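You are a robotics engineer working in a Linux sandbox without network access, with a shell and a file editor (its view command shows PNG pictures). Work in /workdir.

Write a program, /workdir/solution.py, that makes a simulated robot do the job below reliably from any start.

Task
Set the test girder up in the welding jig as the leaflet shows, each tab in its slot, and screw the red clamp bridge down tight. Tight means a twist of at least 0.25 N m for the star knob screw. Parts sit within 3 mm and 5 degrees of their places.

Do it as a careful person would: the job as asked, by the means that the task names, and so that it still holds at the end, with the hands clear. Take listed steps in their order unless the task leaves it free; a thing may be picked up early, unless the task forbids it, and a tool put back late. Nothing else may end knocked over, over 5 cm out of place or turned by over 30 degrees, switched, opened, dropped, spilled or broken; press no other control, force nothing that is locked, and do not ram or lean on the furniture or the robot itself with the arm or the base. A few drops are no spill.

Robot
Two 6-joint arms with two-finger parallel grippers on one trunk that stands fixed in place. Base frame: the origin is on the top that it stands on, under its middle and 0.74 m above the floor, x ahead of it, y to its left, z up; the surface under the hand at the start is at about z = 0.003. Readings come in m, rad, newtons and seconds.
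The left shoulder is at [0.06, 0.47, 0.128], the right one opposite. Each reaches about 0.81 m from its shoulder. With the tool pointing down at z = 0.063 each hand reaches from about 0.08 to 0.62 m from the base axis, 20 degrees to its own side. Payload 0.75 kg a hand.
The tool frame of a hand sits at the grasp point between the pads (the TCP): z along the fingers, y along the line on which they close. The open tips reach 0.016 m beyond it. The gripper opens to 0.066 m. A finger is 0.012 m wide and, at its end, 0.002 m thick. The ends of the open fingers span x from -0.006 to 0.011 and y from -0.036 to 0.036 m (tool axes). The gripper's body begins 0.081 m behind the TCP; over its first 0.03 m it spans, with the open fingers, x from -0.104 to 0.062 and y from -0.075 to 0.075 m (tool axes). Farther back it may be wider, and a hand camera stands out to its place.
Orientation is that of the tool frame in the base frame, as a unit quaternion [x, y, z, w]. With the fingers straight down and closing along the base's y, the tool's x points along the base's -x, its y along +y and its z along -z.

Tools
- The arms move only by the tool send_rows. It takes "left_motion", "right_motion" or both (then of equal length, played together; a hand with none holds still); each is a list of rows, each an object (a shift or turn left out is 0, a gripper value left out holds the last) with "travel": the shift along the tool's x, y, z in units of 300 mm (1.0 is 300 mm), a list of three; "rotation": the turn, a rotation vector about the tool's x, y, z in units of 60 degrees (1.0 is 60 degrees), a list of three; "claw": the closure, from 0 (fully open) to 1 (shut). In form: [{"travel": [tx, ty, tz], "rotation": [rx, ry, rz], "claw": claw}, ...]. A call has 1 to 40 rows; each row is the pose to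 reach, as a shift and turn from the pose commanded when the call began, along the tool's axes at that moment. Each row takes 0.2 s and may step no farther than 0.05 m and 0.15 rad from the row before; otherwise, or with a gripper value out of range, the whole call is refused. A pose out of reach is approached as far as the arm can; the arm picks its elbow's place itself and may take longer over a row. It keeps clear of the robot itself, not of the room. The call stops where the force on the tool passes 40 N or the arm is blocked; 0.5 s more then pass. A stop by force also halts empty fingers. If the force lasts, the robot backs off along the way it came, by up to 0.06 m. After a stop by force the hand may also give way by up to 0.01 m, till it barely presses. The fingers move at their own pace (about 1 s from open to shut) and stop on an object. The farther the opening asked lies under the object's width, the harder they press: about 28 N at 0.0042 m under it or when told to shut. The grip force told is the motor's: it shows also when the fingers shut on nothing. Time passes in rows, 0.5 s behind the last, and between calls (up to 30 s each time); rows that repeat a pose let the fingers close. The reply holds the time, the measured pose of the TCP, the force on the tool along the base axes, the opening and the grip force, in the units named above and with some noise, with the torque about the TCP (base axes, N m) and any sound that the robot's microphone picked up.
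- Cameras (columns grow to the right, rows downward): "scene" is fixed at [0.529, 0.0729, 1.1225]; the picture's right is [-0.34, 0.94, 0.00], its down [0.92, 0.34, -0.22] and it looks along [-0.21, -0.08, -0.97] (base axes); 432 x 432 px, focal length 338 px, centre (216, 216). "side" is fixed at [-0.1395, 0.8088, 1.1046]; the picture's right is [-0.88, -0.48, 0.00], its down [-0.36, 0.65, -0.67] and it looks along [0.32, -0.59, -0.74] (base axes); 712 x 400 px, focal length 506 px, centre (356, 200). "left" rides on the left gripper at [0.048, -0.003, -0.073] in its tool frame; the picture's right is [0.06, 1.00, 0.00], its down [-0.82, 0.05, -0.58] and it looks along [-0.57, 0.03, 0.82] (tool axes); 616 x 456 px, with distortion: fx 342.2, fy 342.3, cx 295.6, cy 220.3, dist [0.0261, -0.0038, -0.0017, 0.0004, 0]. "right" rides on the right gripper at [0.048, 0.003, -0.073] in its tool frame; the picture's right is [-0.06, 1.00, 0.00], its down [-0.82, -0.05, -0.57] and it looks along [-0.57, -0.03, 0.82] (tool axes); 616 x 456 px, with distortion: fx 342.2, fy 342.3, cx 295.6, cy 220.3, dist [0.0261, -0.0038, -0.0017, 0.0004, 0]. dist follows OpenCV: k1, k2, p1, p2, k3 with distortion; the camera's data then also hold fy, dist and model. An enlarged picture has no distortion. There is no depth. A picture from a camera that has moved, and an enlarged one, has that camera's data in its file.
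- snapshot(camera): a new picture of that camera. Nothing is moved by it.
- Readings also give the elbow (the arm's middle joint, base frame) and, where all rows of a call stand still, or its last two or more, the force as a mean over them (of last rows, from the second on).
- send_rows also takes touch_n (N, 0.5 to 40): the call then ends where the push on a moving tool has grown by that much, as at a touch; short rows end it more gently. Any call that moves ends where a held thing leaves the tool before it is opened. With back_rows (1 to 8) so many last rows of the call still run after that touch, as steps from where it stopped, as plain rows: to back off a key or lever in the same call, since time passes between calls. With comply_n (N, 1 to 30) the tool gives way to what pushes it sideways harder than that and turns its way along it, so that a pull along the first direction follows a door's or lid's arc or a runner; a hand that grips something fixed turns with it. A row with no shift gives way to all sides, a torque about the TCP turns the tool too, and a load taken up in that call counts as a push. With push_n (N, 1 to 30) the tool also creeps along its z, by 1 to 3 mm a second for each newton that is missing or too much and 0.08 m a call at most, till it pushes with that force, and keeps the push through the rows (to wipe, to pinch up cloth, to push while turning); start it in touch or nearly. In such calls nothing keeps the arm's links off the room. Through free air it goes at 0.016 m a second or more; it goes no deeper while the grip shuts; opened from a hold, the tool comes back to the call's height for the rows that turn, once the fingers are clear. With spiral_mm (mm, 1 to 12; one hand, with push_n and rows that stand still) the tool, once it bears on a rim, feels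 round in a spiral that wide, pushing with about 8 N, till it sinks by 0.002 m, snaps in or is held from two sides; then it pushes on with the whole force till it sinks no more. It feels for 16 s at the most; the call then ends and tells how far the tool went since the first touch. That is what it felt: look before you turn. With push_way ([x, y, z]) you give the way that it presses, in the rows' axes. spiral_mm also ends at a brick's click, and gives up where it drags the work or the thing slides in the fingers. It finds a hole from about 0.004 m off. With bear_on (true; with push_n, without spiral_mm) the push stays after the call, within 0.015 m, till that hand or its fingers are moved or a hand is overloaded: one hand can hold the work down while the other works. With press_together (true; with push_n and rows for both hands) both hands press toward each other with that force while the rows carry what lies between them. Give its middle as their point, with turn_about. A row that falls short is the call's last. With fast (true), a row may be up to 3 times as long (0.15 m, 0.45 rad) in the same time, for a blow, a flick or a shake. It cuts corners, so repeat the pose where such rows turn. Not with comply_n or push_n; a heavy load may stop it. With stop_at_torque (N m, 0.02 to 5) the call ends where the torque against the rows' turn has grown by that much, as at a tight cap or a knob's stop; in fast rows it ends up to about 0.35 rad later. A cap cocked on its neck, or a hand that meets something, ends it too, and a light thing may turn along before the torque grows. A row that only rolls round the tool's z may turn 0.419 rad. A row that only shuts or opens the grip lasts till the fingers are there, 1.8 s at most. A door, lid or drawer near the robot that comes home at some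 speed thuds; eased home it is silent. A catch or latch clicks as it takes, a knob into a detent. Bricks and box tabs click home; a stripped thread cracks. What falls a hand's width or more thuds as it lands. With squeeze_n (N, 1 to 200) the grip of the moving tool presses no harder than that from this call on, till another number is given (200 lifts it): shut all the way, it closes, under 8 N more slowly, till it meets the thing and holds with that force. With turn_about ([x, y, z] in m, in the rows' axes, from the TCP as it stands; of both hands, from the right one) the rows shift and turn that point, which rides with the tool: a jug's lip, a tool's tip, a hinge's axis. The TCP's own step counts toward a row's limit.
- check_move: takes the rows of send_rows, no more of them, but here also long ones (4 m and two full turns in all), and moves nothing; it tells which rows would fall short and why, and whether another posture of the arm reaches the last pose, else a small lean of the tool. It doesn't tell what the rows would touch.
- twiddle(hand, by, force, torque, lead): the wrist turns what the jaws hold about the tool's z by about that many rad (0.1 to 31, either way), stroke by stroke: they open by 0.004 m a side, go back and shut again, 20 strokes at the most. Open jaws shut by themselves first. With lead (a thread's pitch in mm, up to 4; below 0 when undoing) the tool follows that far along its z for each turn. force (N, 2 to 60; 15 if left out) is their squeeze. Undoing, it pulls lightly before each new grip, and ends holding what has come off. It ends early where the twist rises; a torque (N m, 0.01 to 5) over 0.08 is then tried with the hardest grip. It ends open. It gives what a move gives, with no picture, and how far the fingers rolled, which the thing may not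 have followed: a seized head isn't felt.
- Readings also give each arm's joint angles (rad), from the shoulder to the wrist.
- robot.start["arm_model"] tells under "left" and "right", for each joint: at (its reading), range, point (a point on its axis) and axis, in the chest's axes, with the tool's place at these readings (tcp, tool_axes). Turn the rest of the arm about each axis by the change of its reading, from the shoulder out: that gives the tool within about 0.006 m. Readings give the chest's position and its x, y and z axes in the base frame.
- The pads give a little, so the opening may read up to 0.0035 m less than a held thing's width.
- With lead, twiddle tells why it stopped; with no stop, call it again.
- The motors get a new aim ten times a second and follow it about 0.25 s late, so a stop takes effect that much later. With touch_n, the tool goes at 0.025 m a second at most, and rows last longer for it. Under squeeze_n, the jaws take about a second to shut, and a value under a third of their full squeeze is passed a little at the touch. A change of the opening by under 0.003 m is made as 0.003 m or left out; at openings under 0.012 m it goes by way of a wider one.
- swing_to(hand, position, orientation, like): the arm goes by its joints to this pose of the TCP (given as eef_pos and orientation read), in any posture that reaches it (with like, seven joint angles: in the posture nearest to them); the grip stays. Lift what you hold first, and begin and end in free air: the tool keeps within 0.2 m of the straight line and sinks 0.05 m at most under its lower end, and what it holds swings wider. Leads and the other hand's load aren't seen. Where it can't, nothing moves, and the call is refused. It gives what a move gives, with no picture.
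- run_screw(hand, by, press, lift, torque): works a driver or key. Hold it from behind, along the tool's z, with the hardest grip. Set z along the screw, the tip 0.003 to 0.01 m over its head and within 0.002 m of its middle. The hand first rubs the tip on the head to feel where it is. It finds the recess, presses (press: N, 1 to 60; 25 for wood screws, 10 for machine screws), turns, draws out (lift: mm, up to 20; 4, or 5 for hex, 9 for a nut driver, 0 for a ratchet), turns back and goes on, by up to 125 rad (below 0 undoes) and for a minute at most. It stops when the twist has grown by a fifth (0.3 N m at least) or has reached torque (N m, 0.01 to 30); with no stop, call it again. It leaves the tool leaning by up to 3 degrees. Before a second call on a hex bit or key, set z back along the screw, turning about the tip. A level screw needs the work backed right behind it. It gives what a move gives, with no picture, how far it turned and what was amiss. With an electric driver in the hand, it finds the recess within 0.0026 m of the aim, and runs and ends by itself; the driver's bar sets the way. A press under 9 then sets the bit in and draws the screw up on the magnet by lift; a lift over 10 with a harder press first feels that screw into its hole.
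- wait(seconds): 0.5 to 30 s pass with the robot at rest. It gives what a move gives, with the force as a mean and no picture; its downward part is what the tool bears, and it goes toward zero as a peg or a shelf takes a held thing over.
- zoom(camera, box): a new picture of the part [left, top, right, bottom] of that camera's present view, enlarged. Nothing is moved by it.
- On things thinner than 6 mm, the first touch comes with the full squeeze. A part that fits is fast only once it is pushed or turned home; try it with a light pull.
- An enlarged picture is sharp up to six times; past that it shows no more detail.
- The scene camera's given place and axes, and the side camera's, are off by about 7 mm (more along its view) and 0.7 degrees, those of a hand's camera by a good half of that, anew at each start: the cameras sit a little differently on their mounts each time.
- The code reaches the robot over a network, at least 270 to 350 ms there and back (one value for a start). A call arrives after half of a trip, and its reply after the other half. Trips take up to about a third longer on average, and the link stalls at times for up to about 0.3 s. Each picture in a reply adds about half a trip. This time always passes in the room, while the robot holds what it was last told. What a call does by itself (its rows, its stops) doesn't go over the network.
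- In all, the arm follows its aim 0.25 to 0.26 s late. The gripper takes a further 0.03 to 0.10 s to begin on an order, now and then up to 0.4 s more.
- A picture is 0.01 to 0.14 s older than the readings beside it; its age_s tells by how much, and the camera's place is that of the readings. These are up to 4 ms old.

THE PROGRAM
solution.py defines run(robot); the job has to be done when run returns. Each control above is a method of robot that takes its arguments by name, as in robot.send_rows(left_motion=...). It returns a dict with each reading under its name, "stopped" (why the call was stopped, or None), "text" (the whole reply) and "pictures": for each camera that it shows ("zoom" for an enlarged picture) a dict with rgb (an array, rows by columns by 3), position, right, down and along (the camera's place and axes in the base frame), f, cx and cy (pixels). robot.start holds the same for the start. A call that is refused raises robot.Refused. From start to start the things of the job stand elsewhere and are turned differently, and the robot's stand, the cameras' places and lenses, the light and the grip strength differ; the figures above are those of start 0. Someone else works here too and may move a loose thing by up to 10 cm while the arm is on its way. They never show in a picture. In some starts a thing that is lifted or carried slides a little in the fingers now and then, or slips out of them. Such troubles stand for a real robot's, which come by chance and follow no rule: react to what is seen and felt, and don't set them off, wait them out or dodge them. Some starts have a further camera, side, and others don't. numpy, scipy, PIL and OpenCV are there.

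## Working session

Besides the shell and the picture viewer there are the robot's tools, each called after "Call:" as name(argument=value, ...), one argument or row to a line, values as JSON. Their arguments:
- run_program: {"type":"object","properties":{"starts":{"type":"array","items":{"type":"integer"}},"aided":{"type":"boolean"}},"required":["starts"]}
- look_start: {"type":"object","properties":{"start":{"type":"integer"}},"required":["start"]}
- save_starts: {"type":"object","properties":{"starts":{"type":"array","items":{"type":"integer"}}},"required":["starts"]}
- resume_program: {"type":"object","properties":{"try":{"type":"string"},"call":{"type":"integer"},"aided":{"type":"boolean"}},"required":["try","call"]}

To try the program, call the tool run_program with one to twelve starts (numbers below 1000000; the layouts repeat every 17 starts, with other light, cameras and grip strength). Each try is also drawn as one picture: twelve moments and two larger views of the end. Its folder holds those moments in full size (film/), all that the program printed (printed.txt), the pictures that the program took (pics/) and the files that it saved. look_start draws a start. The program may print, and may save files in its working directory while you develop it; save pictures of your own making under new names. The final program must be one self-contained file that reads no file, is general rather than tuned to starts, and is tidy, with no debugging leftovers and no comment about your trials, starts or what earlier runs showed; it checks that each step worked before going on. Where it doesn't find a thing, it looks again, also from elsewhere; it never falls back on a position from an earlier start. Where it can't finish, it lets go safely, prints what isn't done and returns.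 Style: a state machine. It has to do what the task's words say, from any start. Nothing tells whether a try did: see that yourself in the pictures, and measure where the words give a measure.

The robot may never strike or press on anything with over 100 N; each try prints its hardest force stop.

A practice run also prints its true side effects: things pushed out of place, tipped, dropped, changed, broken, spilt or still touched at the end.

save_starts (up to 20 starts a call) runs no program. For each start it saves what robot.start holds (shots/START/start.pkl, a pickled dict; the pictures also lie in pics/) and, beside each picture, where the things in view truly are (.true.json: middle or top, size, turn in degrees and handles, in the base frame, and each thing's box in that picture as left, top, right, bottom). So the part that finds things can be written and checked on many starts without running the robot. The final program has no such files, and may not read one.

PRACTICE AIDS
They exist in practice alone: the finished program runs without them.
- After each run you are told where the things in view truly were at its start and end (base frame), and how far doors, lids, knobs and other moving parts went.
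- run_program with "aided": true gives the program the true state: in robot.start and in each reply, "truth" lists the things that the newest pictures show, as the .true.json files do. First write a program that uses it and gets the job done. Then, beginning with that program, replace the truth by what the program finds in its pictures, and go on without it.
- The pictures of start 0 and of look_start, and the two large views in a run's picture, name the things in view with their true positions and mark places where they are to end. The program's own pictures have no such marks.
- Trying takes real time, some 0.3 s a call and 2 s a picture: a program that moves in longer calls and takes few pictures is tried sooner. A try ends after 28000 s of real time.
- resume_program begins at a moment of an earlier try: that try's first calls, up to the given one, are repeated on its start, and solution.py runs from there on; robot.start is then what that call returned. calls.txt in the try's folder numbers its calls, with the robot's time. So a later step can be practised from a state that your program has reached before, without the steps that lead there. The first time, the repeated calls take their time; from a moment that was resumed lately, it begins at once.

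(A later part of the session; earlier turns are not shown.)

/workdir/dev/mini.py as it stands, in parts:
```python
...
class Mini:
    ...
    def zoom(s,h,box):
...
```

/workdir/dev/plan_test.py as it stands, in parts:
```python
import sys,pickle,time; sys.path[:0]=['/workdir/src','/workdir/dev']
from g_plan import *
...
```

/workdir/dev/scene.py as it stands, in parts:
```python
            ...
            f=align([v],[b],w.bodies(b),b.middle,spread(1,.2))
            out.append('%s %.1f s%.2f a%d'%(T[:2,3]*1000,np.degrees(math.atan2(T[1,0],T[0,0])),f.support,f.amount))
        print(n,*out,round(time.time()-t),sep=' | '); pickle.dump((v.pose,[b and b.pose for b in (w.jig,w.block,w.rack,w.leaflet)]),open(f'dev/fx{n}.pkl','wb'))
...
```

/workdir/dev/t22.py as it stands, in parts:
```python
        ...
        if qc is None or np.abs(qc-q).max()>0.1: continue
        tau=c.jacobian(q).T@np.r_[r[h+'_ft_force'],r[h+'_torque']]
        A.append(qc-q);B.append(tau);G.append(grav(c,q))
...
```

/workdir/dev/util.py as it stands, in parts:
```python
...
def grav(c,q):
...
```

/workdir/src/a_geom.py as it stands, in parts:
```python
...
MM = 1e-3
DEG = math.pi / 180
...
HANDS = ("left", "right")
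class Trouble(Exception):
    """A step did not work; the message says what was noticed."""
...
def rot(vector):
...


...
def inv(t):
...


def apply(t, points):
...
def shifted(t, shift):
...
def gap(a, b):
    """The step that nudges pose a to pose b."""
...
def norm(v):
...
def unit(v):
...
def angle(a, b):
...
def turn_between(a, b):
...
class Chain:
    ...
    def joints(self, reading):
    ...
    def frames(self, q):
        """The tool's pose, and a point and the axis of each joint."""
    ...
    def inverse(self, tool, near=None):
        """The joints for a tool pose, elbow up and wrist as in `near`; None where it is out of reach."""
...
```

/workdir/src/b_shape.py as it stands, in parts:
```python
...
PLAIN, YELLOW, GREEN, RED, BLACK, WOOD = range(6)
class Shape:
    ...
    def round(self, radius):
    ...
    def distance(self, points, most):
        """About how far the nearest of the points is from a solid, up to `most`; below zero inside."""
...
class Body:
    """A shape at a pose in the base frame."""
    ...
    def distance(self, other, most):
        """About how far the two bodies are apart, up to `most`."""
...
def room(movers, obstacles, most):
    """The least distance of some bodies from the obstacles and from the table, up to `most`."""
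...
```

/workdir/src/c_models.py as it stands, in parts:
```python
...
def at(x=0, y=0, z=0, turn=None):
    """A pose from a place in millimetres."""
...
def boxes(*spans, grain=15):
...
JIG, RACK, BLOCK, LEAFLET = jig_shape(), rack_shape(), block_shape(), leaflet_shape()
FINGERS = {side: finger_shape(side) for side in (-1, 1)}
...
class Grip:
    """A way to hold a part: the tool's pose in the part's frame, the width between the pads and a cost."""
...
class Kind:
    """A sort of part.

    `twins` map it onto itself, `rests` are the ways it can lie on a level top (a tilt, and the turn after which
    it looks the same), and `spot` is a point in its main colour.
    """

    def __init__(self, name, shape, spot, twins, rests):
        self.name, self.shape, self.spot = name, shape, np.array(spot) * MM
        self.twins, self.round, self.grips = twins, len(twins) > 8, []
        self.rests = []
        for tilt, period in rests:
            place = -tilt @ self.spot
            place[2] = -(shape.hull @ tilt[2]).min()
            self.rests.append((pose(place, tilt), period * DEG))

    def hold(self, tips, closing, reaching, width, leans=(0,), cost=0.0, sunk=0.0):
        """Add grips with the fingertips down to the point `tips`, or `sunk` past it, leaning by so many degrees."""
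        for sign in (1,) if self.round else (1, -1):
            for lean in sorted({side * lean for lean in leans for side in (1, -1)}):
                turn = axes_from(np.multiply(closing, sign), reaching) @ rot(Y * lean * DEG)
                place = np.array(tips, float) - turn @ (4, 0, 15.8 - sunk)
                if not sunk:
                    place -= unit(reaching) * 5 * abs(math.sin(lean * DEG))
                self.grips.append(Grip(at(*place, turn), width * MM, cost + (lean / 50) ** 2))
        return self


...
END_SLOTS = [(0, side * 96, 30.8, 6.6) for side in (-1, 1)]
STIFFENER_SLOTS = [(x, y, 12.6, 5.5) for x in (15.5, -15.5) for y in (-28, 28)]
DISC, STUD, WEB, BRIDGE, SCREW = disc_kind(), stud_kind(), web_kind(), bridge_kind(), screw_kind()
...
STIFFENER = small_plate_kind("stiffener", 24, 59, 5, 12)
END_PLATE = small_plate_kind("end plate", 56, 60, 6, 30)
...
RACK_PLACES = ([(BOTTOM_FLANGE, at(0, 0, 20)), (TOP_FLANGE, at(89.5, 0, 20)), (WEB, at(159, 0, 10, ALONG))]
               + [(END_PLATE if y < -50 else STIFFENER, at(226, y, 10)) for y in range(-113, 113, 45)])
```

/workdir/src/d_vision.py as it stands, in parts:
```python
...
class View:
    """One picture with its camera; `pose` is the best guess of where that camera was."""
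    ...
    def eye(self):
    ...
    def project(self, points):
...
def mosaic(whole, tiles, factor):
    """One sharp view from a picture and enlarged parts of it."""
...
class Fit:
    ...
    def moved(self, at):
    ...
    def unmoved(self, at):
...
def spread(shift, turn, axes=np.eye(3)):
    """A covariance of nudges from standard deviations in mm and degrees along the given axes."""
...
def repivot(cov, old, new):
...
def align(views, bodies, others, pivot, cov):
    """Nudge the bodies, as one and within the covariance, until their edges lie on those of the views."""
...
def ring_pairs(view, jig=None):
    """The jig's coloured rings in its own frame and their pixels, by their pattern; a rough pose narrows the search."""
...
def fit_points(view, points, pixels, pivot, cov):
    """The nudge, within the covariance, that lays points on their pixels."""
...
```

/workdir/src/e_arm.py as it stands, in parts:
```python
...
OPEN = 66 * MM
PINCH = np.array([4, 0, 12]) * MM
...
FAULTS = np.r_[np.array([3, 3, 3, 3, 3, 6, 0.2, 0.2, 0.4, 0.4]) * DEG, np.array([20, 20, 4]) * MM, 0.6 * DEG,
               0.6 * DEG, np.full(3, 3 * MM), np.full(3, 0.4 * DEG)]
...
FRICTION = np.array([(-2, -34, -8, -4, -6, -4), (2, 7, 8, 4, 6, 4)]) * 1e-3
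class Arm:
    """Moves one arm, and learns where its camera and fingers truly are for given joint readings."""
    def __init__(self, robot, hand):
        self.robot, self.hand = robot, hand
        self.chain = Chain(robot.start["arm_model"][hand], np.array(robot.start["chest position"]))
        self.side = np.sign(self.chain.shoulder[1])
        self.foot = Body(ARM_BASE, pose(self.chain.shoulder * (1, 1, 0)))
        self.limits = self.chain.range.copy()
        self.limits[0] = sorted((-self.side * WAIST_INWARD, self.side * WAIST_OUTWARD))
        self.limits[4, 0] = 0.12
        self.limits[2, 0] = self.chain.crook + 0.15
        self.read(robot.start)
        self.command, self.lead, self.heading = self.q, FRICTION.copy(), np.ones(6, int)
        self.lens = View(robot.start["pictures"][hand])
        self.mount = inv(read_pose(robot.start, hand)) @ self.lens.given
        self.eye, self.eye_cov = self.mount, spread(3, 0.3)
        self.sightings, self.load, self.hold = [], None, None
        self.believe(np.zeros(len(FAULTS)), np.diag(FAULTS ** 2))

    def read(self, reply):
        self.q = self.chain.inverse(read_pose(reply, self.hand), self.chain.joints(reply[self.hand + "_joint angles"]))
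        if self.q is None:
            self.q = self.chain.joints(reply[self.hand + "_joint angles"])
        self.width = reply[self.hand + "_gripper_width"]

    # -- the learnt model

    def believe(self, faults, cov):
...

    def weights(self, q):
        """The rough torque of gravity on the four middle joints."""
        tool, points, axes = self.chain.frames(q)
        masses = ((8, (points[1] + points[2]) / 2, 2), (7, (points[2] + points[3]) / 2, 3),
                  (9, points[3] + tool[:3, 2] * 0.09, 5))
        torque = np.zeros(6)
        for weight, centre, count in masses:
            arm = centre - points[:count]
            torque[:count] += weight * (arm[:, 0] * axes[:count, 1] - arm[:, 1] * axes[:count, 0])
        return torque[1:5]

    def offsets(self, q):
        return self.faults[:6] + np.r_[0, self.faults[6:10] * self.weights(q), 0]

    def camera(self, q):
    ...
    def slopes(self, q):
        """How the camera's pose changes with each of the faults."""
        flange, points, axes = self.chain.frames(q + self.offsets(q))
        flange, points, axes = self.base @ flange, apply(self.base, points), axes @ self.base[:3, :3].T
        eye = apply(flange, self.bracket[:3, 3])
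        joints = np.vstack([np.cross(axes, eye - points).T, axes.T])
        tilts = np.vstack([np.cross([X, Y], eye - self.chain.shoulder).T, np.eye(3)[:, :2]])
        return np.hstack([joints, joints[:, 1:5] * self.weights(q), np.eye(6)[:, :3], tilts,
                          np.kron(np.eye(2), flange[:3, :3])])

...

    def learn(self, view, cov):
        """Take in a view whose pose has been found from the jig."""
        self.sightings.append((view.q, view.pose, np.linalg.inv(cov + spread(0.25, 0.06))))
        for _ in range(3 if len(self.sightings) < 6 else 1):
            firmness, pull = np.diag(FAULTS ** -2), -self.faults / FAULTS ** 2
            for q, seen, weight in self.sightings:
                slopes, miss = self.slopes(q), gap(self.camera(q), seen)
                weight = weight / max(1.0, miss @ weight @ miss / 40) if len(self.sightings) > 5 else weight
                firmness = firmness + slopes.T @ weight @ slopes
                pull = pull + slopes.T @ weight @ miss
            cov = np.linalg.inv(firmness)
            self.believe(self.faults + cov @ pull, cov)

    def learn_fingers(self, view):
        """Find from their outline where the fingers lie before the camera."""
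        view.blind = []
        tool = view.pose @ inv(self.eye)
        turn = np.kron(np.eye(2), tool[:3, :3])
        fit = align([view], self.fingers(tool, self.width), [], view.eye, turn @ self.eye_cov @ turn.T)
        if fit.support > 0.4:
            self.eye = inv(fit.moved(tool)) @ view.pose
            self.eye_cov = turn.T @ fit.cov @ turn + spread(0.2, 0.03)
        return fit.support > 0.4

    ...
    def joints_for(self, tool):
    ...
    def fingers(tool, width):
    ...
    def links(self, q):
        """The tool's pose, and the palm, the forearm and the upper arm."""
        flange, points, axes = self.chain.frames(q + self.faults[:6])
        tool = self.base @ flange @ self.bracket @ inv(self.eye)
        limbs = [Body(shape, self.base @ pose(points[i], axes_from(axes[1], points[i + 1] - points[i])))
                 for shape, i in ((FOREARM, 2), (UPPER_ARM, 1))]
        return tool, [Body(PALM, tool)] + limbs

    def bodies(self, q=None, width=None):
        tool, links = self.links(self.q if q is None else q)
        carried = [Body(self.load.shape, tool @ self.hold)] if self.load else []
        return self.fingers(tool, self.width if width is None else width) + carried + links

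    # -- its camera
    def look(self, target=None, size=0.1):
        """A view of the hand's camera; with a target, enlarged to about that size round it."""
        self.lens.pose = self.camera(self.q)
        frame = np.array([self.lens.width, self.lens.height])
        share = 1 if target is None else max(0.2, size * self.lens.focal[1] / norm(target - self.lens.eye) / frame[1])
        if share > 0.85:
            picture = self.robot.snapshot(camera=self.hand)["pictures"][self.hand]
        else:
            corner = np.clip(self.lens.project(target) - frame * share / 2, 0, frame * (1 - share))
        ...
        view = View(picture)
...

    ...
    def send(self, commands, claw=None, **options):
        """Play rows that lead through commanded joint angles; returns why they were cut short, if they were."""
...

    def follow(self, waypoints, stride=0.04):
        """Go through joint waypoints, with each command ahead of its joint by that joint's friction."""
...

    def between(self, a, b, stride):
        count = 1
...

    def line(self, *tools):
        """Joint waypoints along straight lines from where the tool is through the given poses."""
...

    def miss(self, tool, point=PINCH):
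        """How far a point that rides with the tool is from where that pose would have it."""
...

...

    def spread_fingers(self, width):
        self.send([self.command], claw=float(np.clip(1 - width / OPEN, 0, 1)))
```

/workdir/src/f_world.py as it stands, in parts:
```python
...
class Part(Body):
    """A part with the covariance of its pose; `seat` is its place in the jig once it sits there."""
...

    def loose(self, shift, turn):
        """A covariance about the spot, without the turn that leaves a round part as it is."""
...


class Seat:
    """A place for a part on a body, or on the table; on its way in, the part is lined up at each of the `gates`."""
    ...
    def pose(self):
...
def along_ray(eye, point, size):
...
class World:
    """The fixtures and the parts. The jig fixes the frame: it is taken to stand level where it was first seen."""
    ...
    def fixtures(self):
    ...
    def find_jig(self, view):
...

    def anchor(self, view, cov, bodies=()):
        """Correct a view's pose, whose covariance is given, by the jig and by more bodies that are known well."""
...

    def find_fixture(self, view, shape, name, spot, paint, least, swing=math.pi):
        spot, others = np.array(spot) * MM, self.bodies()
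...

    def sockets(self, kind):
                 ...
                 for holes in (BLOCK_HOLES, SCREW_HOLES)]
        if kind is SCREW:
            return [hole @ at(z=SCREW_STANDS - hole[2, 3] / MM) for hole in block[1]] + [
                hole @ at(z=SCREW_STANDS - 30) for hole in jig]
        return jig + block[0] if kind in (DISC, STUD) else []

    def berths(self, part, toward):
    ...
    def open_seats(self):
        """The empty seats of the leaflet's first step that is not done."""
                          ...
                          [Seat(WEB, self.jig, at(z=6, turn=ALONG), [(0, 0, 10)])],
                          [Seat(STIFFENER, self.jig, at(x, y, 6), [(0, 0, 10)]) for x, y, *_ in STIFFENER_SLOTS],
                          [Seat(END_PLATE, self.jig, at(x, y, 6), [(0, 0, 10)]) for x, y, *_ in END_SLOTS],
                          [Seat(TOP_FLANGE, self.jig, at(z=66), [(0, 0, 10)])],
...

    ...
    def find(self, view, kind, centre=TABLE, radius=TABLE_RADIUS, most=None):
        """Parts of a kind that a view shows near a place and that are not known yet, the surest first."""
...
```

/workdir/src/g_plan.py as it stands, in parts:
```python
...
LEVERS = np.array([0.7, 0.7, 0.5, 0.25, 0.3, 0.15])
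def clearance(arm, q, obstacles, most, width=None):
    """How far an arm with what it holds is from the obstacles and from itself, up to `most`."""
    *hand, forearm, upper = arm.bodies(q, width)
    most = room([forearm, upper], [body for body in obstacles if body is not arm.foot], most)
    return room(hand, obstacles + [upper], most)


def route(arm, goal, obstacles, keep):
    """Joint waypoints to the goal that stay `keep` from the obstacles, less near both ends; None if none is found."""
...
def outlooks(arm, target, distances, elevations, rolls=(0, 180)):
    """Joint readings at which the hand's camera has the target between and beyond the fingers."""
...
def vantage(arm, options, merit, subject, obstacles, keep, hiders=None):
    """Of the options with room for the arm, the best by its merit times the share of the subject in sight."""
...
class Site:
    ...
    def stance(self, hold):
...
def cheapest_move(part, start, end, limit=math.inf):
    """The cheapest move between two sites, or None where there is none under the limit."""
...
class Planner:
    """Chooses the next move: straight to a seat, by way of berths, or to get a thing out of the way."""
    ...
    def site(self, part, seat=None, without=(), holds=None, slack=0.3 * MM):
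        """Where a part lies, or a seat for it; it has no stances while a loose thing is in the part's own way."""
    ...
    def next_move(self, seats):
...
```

```bash
cd /workdir; python - <<'EOF'
p='/workdir/src/e_arm.py'; s=open(p).read()
s=s.replace('''        self.read(robot.start)
        self.command, self.lead''','''        self.sightings, self.load, self.hold = [], None, None
        self.read(robot.start)
        self.command, self.lead''').replace('''        self.sightings, self.load, self.hold = [], None, None
        self.believe(np.zeros(len(FAULTS)), np.diag(FAULTS ** 2))
''','''        self.believe(np.zeros(len(FAULTS)), np.diag(FAULTS ** 2))
        outward = rot(Z * self.side * 62 * DEG)
        self.rest = self.chain.inverse(pose(self.foot.place + outward @ (0.3, 0, 0.25), outward @ rot(Y * math.pi)))
''')
s=s.replace('''        self.width = reply[self.hand + "_gripper_width"]
''','''        self.width = reply[self.hand + "_gripper_width"]
        if self.load:
            self.load.pose = self.tool() @ self.hold
''')
s=s.replace('''    def learn(self, view, cov):
        """Take in a view whose pose has been found from the jig."""
''','''    def trim(self, view):
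        """Make the model agree, hereabouts, with a view whose pose has been found from a fixture."""
        self.base = view.pose @ inv(self.camera(view.q)) @ self.base

    def untrim(self):
        self.believe(self.faults, self.cov)

    def learn(self, view, cov):
        """Take in a view whose pose has been found from a fixture."""
        self.untrim()
''')
s=s.replace('''        tool, links = self.links(self.q if q is None else q)
        carried = [Body(self.load.shape, tool @ self.hold)] if self.load else []
        return self.fingers(tool, self.width if width is None else width) + carried + links
''','''        tool, links = self.links(self.q if q is None else q)
        return self.fingers(tool, self.width if width is None else width) + links
''')
s=s.replace('''        flange, points, axes = self.chain.frames(q + self.faults[:6])
        tool = self.base''','''        flange, points, axes = self.chain.frames(q + self.offsets(q))
        tool = self.base''')
old=s[s.index('    def weights(self, q):'):s.index('    def offsets(self, q):')]
s=s.replace(old,'''    def weights(self, q):
        """The rough torque of gravity on the four middle joints."""
        upper, fore = self.chain.upper * math.sin(q[1] + self.chain.crook), self.chain.fore * math.sin(q[1] + q[2])
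        c, s, roll, pitch = math.cos(q[1] + q[2]), math.sin(q[1] + q[2]), q[3], q[4]
        hand = 0.81 * (c * math.cos(roll) * math.sin(pitch) + s * math.cos(pitch))
        return np.array([20 * upper + 12.5 * fore + hand, 12.5 * fore + hand,
                         -0.81 * s * math.sin(roll) * math.sin(pitch),
                         0.81 * (c * math.sin(pitch) + s * math.cos(roll) * math.cos(pitch))])

''')
old=s[s.index('    def follow(self'):s.index('    def between(self')]
s=s.replace(old,'''    def follow(self, waypoints, stride=0.04, free=True):
        """Go through joint waypoints, with each command ahead of its joint by that joint's friction."""
        before, commands = self.heading.copy(), [self.command]
        here, turned, last = self.q, self.q, np.zeros(6)
        for q in waypoints:
            heading = np.where(np.abs(q - here) > 7e-4, q > here, self.heading).astype(int)
            turned = np.where(heading != self.heading, here, turned)
            self.heading = heading
            if last.any() and unit(last) @ unit(q - here) < 0.8:
                commands.append(commands[-1])
            for share in (0.15, 1):
                commands += self.between(commands[-1], here + (q - here) * share + self.lead[heading, range(6)], stride)
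            here, last = q, q - here
        cut = self.send(commands[1:] + commands[-1:])
        if cut:
            raise Trouble(f"the {self.hand} arm stopped: {cut}")
        if free:
            self.learn_friction(before, (self.q - turned) * (2 * self.heading - 1) > 1e-3)

    def learn_friction(self, before, moved):
        ahead, behind = (self.heading, range(6)), (1 - self.heading, range(6))
        surprise = (self.command - self.q - self.lead[ahead]) * np.where(moved, 1, 0.7)
        self.lead[ahead] += surprise
        self.lead[behind] += surprise * np.where(self.heading == before, 1, 0.5)
        band = np.clip(self.lead[1] - self.lead[0], 0.3 * np.ptp(FRICTION, axis=0), 2 * np.ptp(FRICTION, axis=0))
        self.lead[behind] = self.lead[ahead] + band * (1 - 2 * self.heading)

''')
old=s[s.index('    def miss(self'):s.index('    def spread_fingers(self')]
s=s.replace(old,'''    def miss(self, tool, way, points):
        """How far points that ride with the tool are from where that pose would have them: across a way, and along."""
        miss = apply(self.tool(), points) - apply(tool, points)
        return np.linalg.norm(np.cross(miss, way), axis=1).max(), float((miss @ way).mean())

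    def poise(self, tool, way, points, within, back=6 * MM):
        """Come to a pose exactly, with every joint last moving as it will on the way ahead."""
        q = self.joints_for(tool)
        behind = self.joints_for(shifted(tool, -way * back)) - q
        behind = np.sign(behind + 1e-4) * np.maximum(np.abs(behind), 3e-3)
        for _ in range(4):
            self.follow([q + behind, q], 0.008)
            across, along = self.miss(tool, way, points)
            if across < within and abs(along) < 1.5 * MM:
                break

''')
open(p,'w').write(s)

p='/workdir/src/g_plan.py'; s=open(p).read()
s=s.replace('''    *hand, forearm, upper = arm.bodies(q, width)
''','''    *hand, forearm, upper = arm.bodies(q, width)
    hand += [Body(arm.load.shape, hand[-1].pose @ arm.hold)] if arm.load else []
''')
open(p,'w').write(s)

p='/workdir/src/f_world.py'; s=open(p).read()
old=s[s.index('    def anchor(self'):s.index('    def find_fixture(self')]
s=s.replace(old,'''    def anchor(self, view, cov, fixture):
        """Correct a view's pose, whose covariance is given, by a fixture and what sits in it; None if it can't."""
        bodies = [fixture] + [part for part in self.parts if part.seat and fixture is self.jig]
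        fit = align([view], bodies, self.bodies(*bodies), fixture.middle, repivot(cov, view.eye, fixture.middle))
        if fit.amount < 12 or fit.support < 0.3:
            return None
        view.pose = fit.unmoved(view.pose)
        return repivot(fit.cov, fit.pivot, view.eye)

    def track(self, view, part, cov):
        """Fit a part to a view within a covariance; returns whether the view bears it out."""
        fit = align([view], [part], self.bodies(part), part.spot, cov)
        if fit.amount < 5 or fit.support < 0.4:
            return False
        part.pose = fit.moved(part.pose)
        part.cov = fit.cov + part.loose(0.15, 0.3) + along_ray(view.eye, part.spot, 8 * norm(part.spot - view.eye))
        return True

''')
s=s.replace('''        if kind is SCREW:
            return [hole''','''        if kind not in (DISC, STUD, SCREW):
            return [self.rack.pose @ place for owner, place in RACK_PLACES if owner is kind and self.rack]
        if kind is SCREW:
            return [hole''').replace("        return jig + block[0] if kind in (DISC, STUD) else []\n","        return jig + block[0]\n")
s=s.replace('''[Seat(STIFFENER, self.jig, at(x, y, 6), [(0, 0, 10)]) for x, y, *_ in STIFFENER_SLOTS],
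                          [Seat(END_PLATE, self.jig, at(x, y, 6), [(0, 0, 10)]) for x, y, *_ in END_SLOTS],''','''[Seat(STIFFENER, self.jig, at(x, y, 6), [(x / 3, 0, 12), (0, 0, 9)])
                           for x, y, *_ in STIFFENER_SLOTS],
                          [Seat(END_PLATE, self.jig, at(x, y, 6), [(0, y / 18, 12), (0, 0, 9)])
                           for x, y, *_ in END_SLOTS],''')
s=s.replace('''    def loose(self, shift, turn):''','''    def twin_near(self, at):
        """The pose, of those in which the part looks as it does, that is nearest to the given one."""
        if self.kind.round:
            return pose(self.place, turn_between(at[:3, 2], self.pose[:3, 2]) @ at[:3, :3])
        return max((self.pose @ twin for twin in self.kind.twins), key=lambda t: np.vdot(t[:3, :3], at[:3, :3]))

    def loose(self, shift, turn):''')
open(p,'w').write(s)

p='/workdir/src/c_models.py'; s=open(p).read()
s=s.replace('''        self.twins, self.round, self.grips = twins, len(twins) > 8, []
''','''        self.twins, self.round, self.grips = twins, len(twins) > 8, []
        self.toes = shape.hull[shape.hull[:, 2] < shape.hull[:, 2].min() + 1e-5]
''').replace('''    it looks the same), and `spot` is a point in its main colour.''','''    it looks the same), `spot` is a point in its main colour and `toes` are its lowest corners.''')
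open(p,'w').write(s)
EOF
cat > src/h_crew.py <<'EOF'
from g_plan import *  # dev

# ---------------------------------------------------------------- both arms in the room

CEILING = Body(boxes(((-300, 900), (-900, 900), (0, 130)), grain=400), np.eye(4))


class Crew:
    """Gets the arms about and looks at things."""

    def __init__(self, robot):
        self.robot = robot
        self.arms = [Arm(robot, hand) for hand in HANDS]
        self.world = World([arm.foot for arm in self.arms])
        self.scene_pose = None

    def other(self, arm):
        return self.arms[arm is self.arms[0]]

    def obstacles(self, arm):
        return self.world.bodies(arm.load) + self.other(arm).bodies()

    def travel(self, arm, q):
        """Bring an arm to joint readings; the other one goes to rest if it is in the way."""
        if np.abs(arm.q - q).max() < 0.02:
            return
        other = self.other(arm)
        keep = (25 if min(len(a.sightings) for a in self.arms) > 3 else 55) * MM
        path = route(arm, q, self.obstacles(arm), keep)
        if not path and not other.load and q is not arm.rest:
            self.travel(other, other.rest)
        path = path or route(arm, q, self.obstacles(arm), keep) or route(arm, q, self.obstacles(arm), keep / 2)
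        if not path:
            raise Trouble(f"there is no free way for the {arm.hand} arm")
        arm.untrim()
        arm.follow(path, 0.03 if arm.load else 0.04)

    def make_way(self, arm, joints):
        """Send the other arm to rest if it is near any of these postures."""
        other = self.other(arm)
        if clearance(other, other.q, [body for q in joints for body in arm.bodies(q)], 45 * MM) < 45 * MM:
            self.travel(other, other.rest)

    def scene_view(self):
        """A sharp view of the whole table from the fixed camera, with the arms out of the way."""
        for arm in self.arms:
            self.travel(arm, arm.rest)
        whole = self.robot.snapshot(camera="scene")["pictures"]["scene"]
        view, tiles = View(whole), []
        half = min(view.width, view.height) // 6
        for x, y in itertools.product((0.1, 0.45), (-0.55, -0.2, 0.15, 0.5)):
            centre = np.clip(view.project(np.array([x, y, 0.0])), half, (view.width - half, view.height - half))
            box = [int(v) for v in np.r_[centre - half, centre + half]]
            tiles.append(self.robot.zoom(camera="scene", box=box)["pictures"]["zoom"])
        view = mosaic(whole, tiles, 3)
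        view.pose = view.pose if self.scene_pose is None else self.scene_pose
        view.blind = [body for arm in self.arms for body in arm.bodies()]
        return view

    def sight(self, arm, target, size=None):
        """A hand's view, with its pose and the arm's model corrected by the fixture nearest to the target."""
        view = arm.look(target if size else None, size)
        view.blind += self.other(arm).bodies()
        fixture = min(self.world.fixtures, key=lambda body: body.shape.distance(apply(inv(body.pose), [target]), 1))
        doubt = arm.doubt(view.q)
        if fixture is self.world.jig and np.trace(doubt[:3, :3]) > (8 * MM) ** 2:
            doubt = self.place_by_rings(view, doubt)
        cov = self.world.anchor(view, doubt, fixture)
        view.cov = doubt if cov is None else cov
        if cov is not None:
            if not arm.load:
                arm.learn(view, cov if fixture is self.world.jig else cov + spread(0.8, 0.2))
            arm.trim(view)
        if arm.load:
            arm.load.pose = view.pose @ inv(arm.eye) @ arm.hold
        return view

    def place_by_rings(self, view, doubt):
        jig = self.world.jig
        pairs = ring_pairs(view, jig.pose)
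        if not pairs:
            return doubt
        fit = fit_points(view, apply(jig.pose, pairs[0]), pairs[1], view.eye, doubt)
        view.pose = fit.unmoved(view.pose)
        return 4 * fit.cov + spread(1, 0.3)

    def look_at(self, arm, subject, merit, distances, elevations, obstacles=()):
        """Bring a hand's camera to the best place from which it sees the subject; returns whether there is one."""
        options = outlooks(arm, subject.middle, distances, elevations) + [arm.q]
        q = vantage(arm, options, merit, subject, self.obstacles(arm) + list(obstacles), 35 * MM)
        if q is not None:
            self.travel(arm, q)
            if arm.width < OPEN - 4 * MM:
                arm.spread_fingers(OPEN)
        return q is not None

    def calibrate(self, arm):
        """Learn an arm's faults from views of the jig, each taken where its camera's pose is least known."""
        for width in (12 * MM, 36 * MM, OPEN):
            arm.spread_fingers(width)
            arm.learn_fingers(arm.look())
        jig, views = self.world.jig, []
        options = outlooks(arm, jig.place, (0.27, 0.36), (45, 65, 85), (0, 60, 120, 180, 240, 300))
        options = [q for q in options if room(arm.bodies(q)[:3], [CEILING], 30 * MM) >= 30 * MM]
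        noise = np.linalg.inv(spread(1, 0.3))

        def merit(q):
            if not arm.sightings:
                return math.exp(-abs(q[3]) - 0.2 * abs(q[5])) * arm.camera(q)[2, 3]
            return np.linalg.slogdet(np.eye(6) + arm.doubt(q) @ noise)[1] * math.exp(-0.1 * norm((q - arm.q) * LEVERS))

        for _ in range(12):
            q = vantage(arm, options, merit, jig, self.obstacles(arm), 60 * MM)
            if q is None or len(arm.sightings) >= 6:
                break
            options = [option for option in options if np.abs(option - q).max() > 0.25]
            self.travel(arm, q)
            known = len(arm.sightings)
            view = self.sight(arm, jig.place)
            views += [view] * (len(arm.sightings) > known)
        if len(views) < 4:
            raise Trouble(f"the {arm.hand} camera does not make out the jig")
        return views
EOF
cat > src/i_job.py <<'EOF'
from h_crew import *  # dev

# ---------------------------------------------------------------- the job


class Job(Crew):
    """The state machine: each state is a method that returns the next one."""

    def __init__(self, robot):
        super().__init__(robot)
        self.planner = Planner(self.world, self.arms)
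        self.move = self.goal = None
        self.gates, self.tight = [], []
        self.troubles = 0

    def run(self):
        state = self.survey
        while state:
            state = state()

    # -- getting to know the place

    def survey(self):
        world = self.world
        view = self.scene_view()
        world.find_jig(view)
        if not world.jig or world.anchor(view, spread((7, 7, 12), 0.7, view.pose[:3, :3]), world.jig) is None:
            raise Trouble("the jig is not to be seen")
        self.scene_pose = view.pose
        world.block = world.find_fixture(view, BLOCK, "block", (-110, -40, 26), WOOD, 0.25)
        world.rack = world.find_fixture(view, RACK, "rack", (50, 100, 4.5), WOOD, 0.15)
        world.leaflet = world.find_fixture(view, LEAFLET, "leaflet", (9, -90, 16), BLACK, 0.3, 1.0)
        world.parts = [Part(kind, world.rack.pose @ place, None) for kind, place in RACK_PLACES]
        for kind in (BRIDGE, STUD, DISC, SCREW):
            world.parts += world.find(view, kind)
        return self.learn_arms

    def learn_arms(self):
        views = []
        for arm in self.arms:
            views += self.calibrate(arm)
            self.travel(arm, arm.rest)
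        for fixture in self.world.fixtures[1:]:
            fit = align(views, [fixture], self.world.bodies(fixture), fixture.middle, spread((2, 2, 0.7), (0.1, 0.1, 0.5)))
            if fit.support > 0.2:
                for body in [fixture] + [p for p in self.world.parts if p.distance(fixture, 3 * MM) < 3 * MM]:
                    body.pose = fit.moved(body.pose)
        return self.choose

    # -- one part

    def choose(self):
        seats = self.world.open_seats()
        if not seats:
            return self.tighten
        if not any(part.kind is seats[0].kind and not part.seat for part in self.world.parts):
            raise Trouble(f"no {seats[0].kind.name} is known")
        self.move = self.planner.next_move(seats)
        if not self.move:
            raise Trouble(f"there is no way to set a {seats[0].kind.name}")
        return self.inspect

    def inspect(self):
        """Look at the part and its neighbours from near by, and plan the move again."""
        part, pick = self.move.part, self.move.pick
        arm = pick.arm
        self.make_way(arm, [pick.q])

        def merit(q):
            return math.exp(-0.7 * norm((q - pick.q) * LEVERS) - 0.3 * abs(q[5] - pick.q[5]) - 0.5 * abs(q[3]))

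        if not self.look_at(arm, part, merit, (0.24, 0.3), (40, 55, 70)):
            raise Trouble(f"there is no place from which to see the {part.name}")
        view = self.sight(arm, part.spot)
        if not self.world.review(view, part):
            return self.choose
        part.seat = None
        self.move = cheapest_move(part, self.planner.site(part), self.planner.site(part, self.move.seat))
        return self.grasp if self.move else self.choose

    def grasp(self):
        part, pick = self.move.part, self.move.pick
        arm = pick.arm
        self.make_way(arm, [pick.q])
        self.travel(arm, arm.joints_for(pick.tool @ pose(-Z * pick.back)))
        arm.spread_fingers(pick.opening)
        view = self.sight(arm, part.spot)
        if not self.world.track(view, part, part.cov + part.loose(1.5, 1.5)):
            return self.inspect
        tool = part.pose @ pick.local
        play = (pick.opening - pick.grip.width) / 2
        arm.follow(arm.line(tool @ pose(-Z * 30 * MM)), 0.015)
        if arm.miss(tool, tool[:3, 2], [PINCH])[0] > play / 5:
            arm.poise(tool @ pose(-Z * 30 * MM), tool[:3, 2], [PINCH], play / 5)
        arm.follow(arm.line(tool), 0.008)
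        arm.spread_fingers(0)
        if not 0.7 * pick.grip.width - 1.5 * MM < arm.width < pick.grip.width + 6 * MM:
            raise Trouble(f"the fingers did not close on the {part.name}")
        arm.load, arm.hold = part, inv(pick.grip.tool)
        arm.follow(arm.line(shifted(arm.tool(), Z * pick.rise)), 0.012)
        return self.carry

    def gauge(self, arm, shift, turn, observed=True):
        """Measure where a part is in the hand, with the hand's own camera and with the other one's."""
        part, observer = arm.load, self.other(arm)
        view = self.sight(arm, part.spot)
        if not self.world.track(view, part, part.loose(shift, turn)):
            raise Trouble(f"the {part.name} is not where it should be in the fingers")
        if observed:
            cov = part.cov + repivot(view.cov, view.eye, part.spot)
            self.world.track(self.sight(observer, apply(part.pose, part.kind.toes.mean(0)), 0.19), part, cov)
        arm.hold = inv(arm.tool()) @ part.pose

    def carry(self):
        """See how the part lies in the fingers, and bring it over its seat with the other hand looking on."""
        move = self.move
        part, arm, seat = move.part, move.pick.arm, move.seat
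        self.gauge(arm, 2, 4, False)
        hold = (arm, Grip(inv(arm.hold), move.pick.grip.width, 0))
        place = self.planner.site(part, seat, holds=[hold], slack=2.5 * MM).stance(hold)
        if not place:
            raise Trouble(f"the {part.name} can't be set as it is held")
        move.place, self.goal, self.gates = place, place.tool @ arm.hold, list(seat.gates)
        aside = seat.pose[:3, :3] @ (self.gates[0] * (1, 1, 0)) if self.gates else np.zeros(3)
        postures = [place.q, arm.joints_for(place.tool @ pose(-Z * place.back)),
                    arm.joints_for(shifted(place.tool, aside + Z * place.rise))]
        self.make_way(arm, postures)
        self.travel(arm, postures[-1])
        if self.gates:
            self.watch(arm, postures)
        return self.line_up

    def watch(self, arm, postures):
        """Bring the other hand's camera to where it sees the seat from another side than the arm's own."""
        observer, subject = self.other(arm), Body(arm.load.shape, shifted(self.goal, self.gates[-1]))
        own = unit(subject.middle - arm.camera(postures[0])[:3, 3])

        def merit(q):
            ray = subject.middle - observer.camera(q)[:3, 3]
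            effort = 0.25 * norm((q - observer.q) * LEVERS) + 0.1 * abs(q[3]) + 0.15 * (q is not observer.q)
            return norm(np.cross(own, unit(ray))) ** 2 / max(norm(ray), 0.26) * math.exp(-effort)

        self.look_at(observer, subject, merit, (0.26, 0.33, 0.42), (25, 38, 52),
                     [body for q in postures for body in arm.bodies(q)])

    def line_up(self):
        """Bring the part to its next gate, as the cameras measure it."""
        if not self.gates:
            return self.insert
        part, arm = self.move.part, self.move.pick.arm
        offset = self.gates.pop(0)
        gate = shifted(self.goal, self.move.seat.pose[:3, :3] @ offset)
        arm.follow(arm.line(gate @ inv(arm.hold)), 0.008)
        for _ in range(4):
            self.gauge(arm, 1.5, 2)
            tool, toes = gate @ inv(arm.hold), apply(arm.hold, part.kind.toes)
            if offset[:2].any() or arm.miss(tool, -Z, toes)[0] < 0.35 * MM:
                break
            arm.poise(tool, -Z, toes, 0.25 * MM)
        return self.line_up if offset[:2].any() else self.insert

    def insert(self):
        part, arm = self.move.part, self.move.pick.arm
        depth = self.gates[0] if self.gates else -Z * MM
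        tool, toes = shifted(self.goal, depth) @ inv(arm.hold), apply(arm.hold, part.kind.toes)
        arm.follow(arm.line(tool), 0.003, False)
        if arm.miss(tool, -Z, toes)[1] < -3 * MM:
            arm.send([arm.command] * 3, push_n=10, spiral_mm=3, push_way=(-arm.tool()[2, :3]).tolist())
        return self.line_up if self.gates else self.release

    def release(self):
        move = self.move
        part, arm = move.part, move.pick.arm
        self.gauge(arm, 1.5, 2, bool(move.seat.gates))
        arm.send([arm.q + arm.lead.mean(0)] * 2)
        arm.load = None
        arm.spread_fingers(max(move.place.opening, 14 * MM))
        arm.follow(arm.line(arm.tool() @ pose(-Z * move.place.back)), 0.012)
        return self.verify

    def verify(self):
        move = self.move
        part, arm, seat = move.part, move.pick.arm, move.seat
        part.pose = self.goal
        seen = self.world.track(self.sight(arm, part.spot), part, part.loose(2, 3))
        if seat.gates:
            view = self.sight(self.other(arm), part.spot, 0.19)
            seen = self.world.track(view, part, part.cov if seen else part.loose(2, 3)) or seen
        part.pose = part.twin_near(seat.pose)
        step = gap(seat.pose, part.pose)
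        if seen and norm(step[:3]) < 2.5 * MM and norm(step[3:]) < 5 * DEG and seat in self.world.open_seats():
            part.seat = seat
        else:
            part.failures.append((arm, move.pick.grip))
        return self.choose

    def tighten(self):
        return None


def run(robot):
    Job(robot).run()
EOF
python - <<'EOF'
p='/workdir/src/f_world.py'; s=open(p).read()
s+='''
    def review(self, view, part):
        """Find a part again in a near view, and correct its neighbours; a part that is not there is forgotten."""
        for other in self.parts:
            if other is not part and not other.seat and other.distance(part, 0.08) < 0.08:
                self.track(view, other, other.loose(2, 3))
        self.parts.remove(part)
        if part.shape.paint == PLAIN and self.track(view, part, part.loose(2.5, 3)):
            self.parts.append(part)
            return True
        for radius in (0.03, 0.15):
            for found in self.find(view, part.kind, part.spot, radius, 1):
                part.pose, part.cov = found.pose, found.cov
                self.parts.append(part)
                return self.track(view, part, part.cov) or True
        return False
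'''
open(p,'w').write(s)
EOF
cat > dev/trace.py <<'EOF'
"""Logging and checkpoints for practice runs."""
import sys,os,pickle,time,traceback,io
os.environ['OMP_NUM_THREADS']=os.environ['OPENBLAS_NUM_THREADS']='1'
sys.path[:0]=['/workdir/src','/workdir/dev']
import numpy as np, cv2
cv2.setNumThreads(1)
import a_geom,b_shape,c_models,d_vision,e_arm,f_world,g_plan,h_crew,i_job
from i_job import *
MODS=[a_geom,b_shape,c_models,d_vision,e_arm,f_world,g_plan,h_crew,i_job]
np.set_printoptions(precision=2,suppress=True,linewidth=200)
LOG=None; T0=time.time(); JOB=None; BOT=None
def log(*a):
    if LOG: print('%4d %5.0f'%(BOT.n,time.time()-T0),*a,file=LOG,flush=True)
class Bot:
    def __init__(s,r,n=0): s.r=r; s.n=n; s.start=r.start; s.Refused=r.Refused; s.last=None; s.t=0
    def __getattr__(s,name):
        f=getattr(s.r,name)
        def call(**kw):
            r=f(**kw); s.n+=1
            if 'time' in r: s.last=r
            odd={k:v for k,v in kw.items() if not k.endswith('motion') and k not in('camera','box')}
            txt=[l for l in r['text'].split('\n') if l and not any(l.startswith(p) for p in('time','left_','right_','chest','picture','Picture'))]
            if name not in('snapshot','zoom') and (odd or r.get('stopped') or txt): log('   call',name,{k:np.round(v,2).tolist() if not isinstance(v,str) else v for k,v in odd.items()},r.get('stopped'),' | '.join(txt)[:420])
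            return r
        return call
def registry():
    reg={}
    for k,v in vars(i_job).items():
        if isinstance(v,Shape): reg[k]=v
        if isinstance(v,Kind):
            reg[k]=v; reg[k+'.shape']=v.shape
            for i,g in enumerate(v.grips): reg['%s.%d'%(k,i)]=g
    for k,v in FINGERS.items(): reg['finger%d'%k]=v
    return reg
REG=registry(); IDS={id(v):k for k,v in REG.items()}
class Pk(pickle.Pickler):
    def persistent_id(s,o):
        if isinstance(o,Bot): return 'bot'
        if isinstance(o,np.ndarray) and o.ndim==3 and o.size>1e5: return 'img'
        return IDS.get(id(o))
class Un(pickle.Unpickler):
    def persistent_load(s,k): return BOT if k=='bot' else None if k=='img' else REG.get(k)
def load(f): return Un(open(f,'rb')).load()
def mm(v): return np.round(np.asarray(v)*1000,1)
def step(g): return '%s %s°'%(mm(g[:3]),np.round(np.degrees(g[3:]),1))
def patch(cls,name):
    def deco(f):
        old=getattr(cls,name); setattr(cls,name,lambda s,*a,**k:f(old,s,*a,**k))
    return deco
FITS=[]
_align=d_vision.align
def align2(*a):
    f=_align(*a); FITS.append(f); del FITS[:-3]; return f
for m in MODS[3:]: m.align=align2
def keep(tag,view,bodies,others,extra=None):
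    if os.path.isdir('fit'):
        Pk(open('fit/%04d_%s.pkl'%(getattr(view,'n',BOT.n),tag),'wb')).dump(dict(view=view,bodies=bodies,others=others,extra=extra))
@patch(Arm,'look')
def _(old,s,*a,**k):
    v=old(s,*a,**k); v.n=BOT.n; v.hand=s.hand; return v
@patch(World,'anchor')
def _(old,s,view,cov,fixture):
    p=view.pose; r=old(s,view,cov,fixture); f=FITS[-1]
    log('   anchor',getattr(view,'hand','scene'),fixture.name,'OK' if r is not None else 'FAIL','s%.2f a%d st%.1f'%(f.support,f.amount,f.strain),step(gap(p,view.pose)))
    B=[fixture]+[p for p in s.parts if p.seat and fixture is s.jig]; keep('anchor',view,B,s.bodies(*B),(p,cov)); return r
@patch(World,'track')
def _(old,s,view,part,cov):
    p=part.pose; sp=part.spot; r=old(s,view,part,cov); f=FITS[-1]
    log('   track',getattr(view,'hand','scene'),part.name,'OK' if r else 'FAIL','s%.2f a%d st%.1f'%(f.support,f.amount,f.strain),step(f.step),'at',mm(part.spot))
    keep('track_'+part.name.split()[-1],view,[part],s.bodies(part),(p,cov)); return r
@patch(World,'find')
def _(old,s,view,kind,*a,**k):
    t=time.process_time(); r=old(s,view,kind,*a,**k)
    log('   find',kind.name,'%.1fs'%(time.process_time()-t),*['%.2f%s t%d'%(p.merit,mm(p.spot).round(),np.degrees(angle(p.pose[:3,2],Z))) for p in r]); return r
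@patch(Arm,'learn_fingers')
def _(old,s,view):
    e=s.eye; r=old(s,view); f=FITS[-1]; log('   fingers',s.hand,r,'s%.2f a%d'%(f.support,f.amount),step(gap(s.mount,s.eye))); return r
@patch(Arm,'follow')
def _(old,s,way,*a,**k):
    old(s,way,*a,**k); log('   follow',s.hand,len(way),'miss',step(gap(s.tool(way[-1]),s.tool())),'at',mm(s.tool()[:3,3]).round(),'w%.1f'%(s.width*1000),'F',np.round(BOT.last[s.hand+'_ft_force']))
@patch(Arm,'spread_fingers')
def _(old,s,w,*a,**k):
    t=s.tool(); old(s,w,*a,**k); log('   claw',s.hand,'%.1f -> %.1f'%(w*1000,s.width*1000),'moved',step(gap(t,s.tool())))
@patch(Job,'gauge')
def _(old,s,arm,*a,**k):
    r=old(s,arm,*a,**k); p=arm.load
    if s.goal is not None and norm(p.place-s.goal[:3,3])<0.12:
        T=p.twin_near(s.goal); log('  GAUGE toes',mm((apply(T,p.kind.toes)-apply(s.goal,p.kind.toes)).mean(0)),'turn',np.round(np.degrees(gap(s.goal,T)[3:]),1))
    return r
def describe(job):
    m=job.move
    if not m: return ''
    lean=lambda s:np.degrees(angle(s.tool[:3,2],-Z))
    return '%s %s %s -> %s %s lean %d/%d cost %.1f'%(m.pick.arm.hand,m.part.name,mm(m.part.spot).round(),m.seat.on.name if m.seat.on else 'table',mm(m.seat.local[:3,3]).round(),lean(m.pick),lean(m.place),m.cost)
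STATES=[n for n in('survey learn_arms choose search inspect grasp carry line_up insert release verify tighten recover review_all finish give_up').split() if hasattr(Job,n)]
STOP=[None]
def hook(name):
    @patch(Job,name)
    def _(old,s):
        Pk(open('ck/%04d_%s.pkl'%(BOT.n,name),'wb')).dump((s,name,BOT.n))
        log('==',name,describe(s) if name in('inspect','grasp') else '')
        if STOP[0] and STOP[0](s,name): log('STOP'); return None
        t=time.process_time()
        try: r=old(s)
        except Trouble as e: log('!! TROUBLE',e); raise
        if name=='verify' and s.move: log('  VERIFY',s.move.part.name,'seated' if s.move.part.seat else 'not seated',step(gap(s.move.seat.pose,s.move.part.pose)))
        if time.process_time()-t>8: log('   cpu %.0f s'%(time.process_time()-t))
        return r
for n in STATES: hook(n)
def begin(robot,ck=None):
    global LOG,BOT,T0
    T0=time.time(); LOG=open('log.txt','w'); BOT=Bot(robot)
    for d in('ck','fit'): os.makedirs(d,exist_ok=True)
    if ck is None: job=Job(BOT); return job,job.survey
    job,name,BOT.n=load(ck); job.planner.__class__=Planner
    for a in job.arms: a.read(robot.start) if 'time' in robot.start else None
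    return job,getattr(job,name)
def go(robot,ck=None,stop=None,state=None):
    job,first=begin(robot,ck); STOP[0]=stop
    try: job.run(getattr(job,state) if state else first)
    except Exception: log(traceback.format_exc()); print(traceback.format_exc()[-400:])
    print('calls',BOT.n,'real %d s cpu %d s'%(time.time()-T0,time.process_time()),'seated',sum(bool(p.seat) for p in job.world.parts))
    return job
EOF
python - <<'EOF'
p='/workdir/src/i_job.py'; s=open(p).read()
s=s.replace('''    def run(self):
        state = self.survey
        while state:''','''    def run(self, state):
        while state:''').replace("    Job(robot).run()","    job = Job(robot)\n    job.run(job.survey)")
open(p,'w').write(s)
EOF
cat > solution.py <<'EOF'
import sys; sys.path.insert(0,'/workdir/dev')
import trace as _t
EOF
mv dev/trace.py dev/tracer.py
cat > solution.py <<'EOF'
import sys; sys.path.insert(0,'/workdir/dev')
import tracer
def run(robot):
    tracer.go(robot, stop=lambda job,name: name=='choose' and sum(bool(p.seat) for p in job.world.parts)>=2 or tracer.BOT.n>170)
EOF
python - <<'EOF'
import sys,pickle; sys.path[:0]=['/workdir/dev']
from tracer import *
class R: start=pickle.load(open('/workdir/shots/3/start.pkl','rb'))
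a=Arm(R,'left'); from util import grav
q=np.array([0.3,0.4,1.2,0.7,1.1,0.2]); print(a.weights(q),grav(a.chain,q)[1:5],a.rest)
EOF
```

```text
[ 7.53  4.1  -0.46  0.26] [ 7.38  4.02 -0.46  0.25] [ 1.08 -0.19  1.71 -0.    1.62 -0.  ]
```

Call:
run_program(
  starts=[19],
)

```text
start 19: the program ran to its end; ended at 305 s after 126 calls; force stops 0; side effects: none; picture: runs/011_start19/film.png
truly, at the start (base frame, m): dark bottom flange middle [0.226, 0.385, 0.023], turned -90.0 degrees; bright top flange middle [0.319, 0.384, 0.023], turned -93.0 degrees; long web plate middle [0.385, 0.385, 0.04], turned -90.0 degrees; narrow stiffener middle [0.452, 0.497, 0.037], turned -90.0 degrees; narrow stiffener middle [0.452, 0.452, 0.037], turned -90.0 degrees; narrow stiffener middle [0.452, 0.407, 0.037], turned -90.0 degrees; narrow stiffener middle [0.452, 0.362, 0.037], turned -90.0 degrees; girder end plate middle [0.452, 0.317, 0.037], turned -90.0 degrees; girder end plate middle [0.452, 0.272, 0.037], turned -90.0 degrees; yellow stop disc middle [0.434, 0.054, 0.017], turned 115.0 degrees; yellow stop disc middle [0.057, -0.154, 0.017], turned -110.0 degrees; yellow stop disc middle [0.538, -0.239, 0.017], turned -77.0 degrees; yellow stop disc middle [0.095, -0.043, 0.017], turned -69.0 degrees; yellow stop disc middle [0.451, -0.038, 0.017], turned -2.0 degrees; yellow stop disc middle [0.316, -0.439, 0.017], turned -130.0 degrees; brass earth stud middle [0.452, -0.199, 0.058], turned -90.0 degrees
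truly, at the end (base frame, m): dark bottom flange middle [0.226, 0.385, 0.023], turned -90.0 degrees; bright top flange middle [0.319, 0.384, 0.023], turned -93.0 degrees; long web plate middle [0.385, 0.385, 0.04], turned -90.0 degrees; narrow stiffener middle [0.452, 0.497, 0.037], turned -90.0 degrees; narrow stiffener middle [0.452, 0.452, 0.037], turned -90.0 degrees; narrow stiffener middle [0.452, 0.407, 0.037], turned -90.0 degrees; narrow stiffener middle [0.452, 0.362, 0.037], turned -90.0 degrees; girder end plate middle [0.452, 0.317, 0.037], turned -90.0 degrees; girder end plate middle [0.452, 0.272, 0.037], turned -90.0 degrees; yellow stop disc middle [0.328, 0.125, 0.027], turned 101.0 degrees; yellow stop disc middle [0.057, -0.154, 0.017], turned -110.0 degrees; yellow stop disc middle [0.538, -0.239, 0.017], turned -77.0 degrees; yellow stop disc middle [0.095, -0.043, 0.017], turned -69.0 degrees; yellow stop disc middle [0.451, -0.038, 0.017], turned -2.0 degrees; yellow stop disc middle [0.328, -0.025, 0.027], turned -86.0 degrees; brass earth stud middle [0.452, -0.199, 0.058], turned -90.0 degrees
calls 126 real 356 s cpu 39 s seated 2
```

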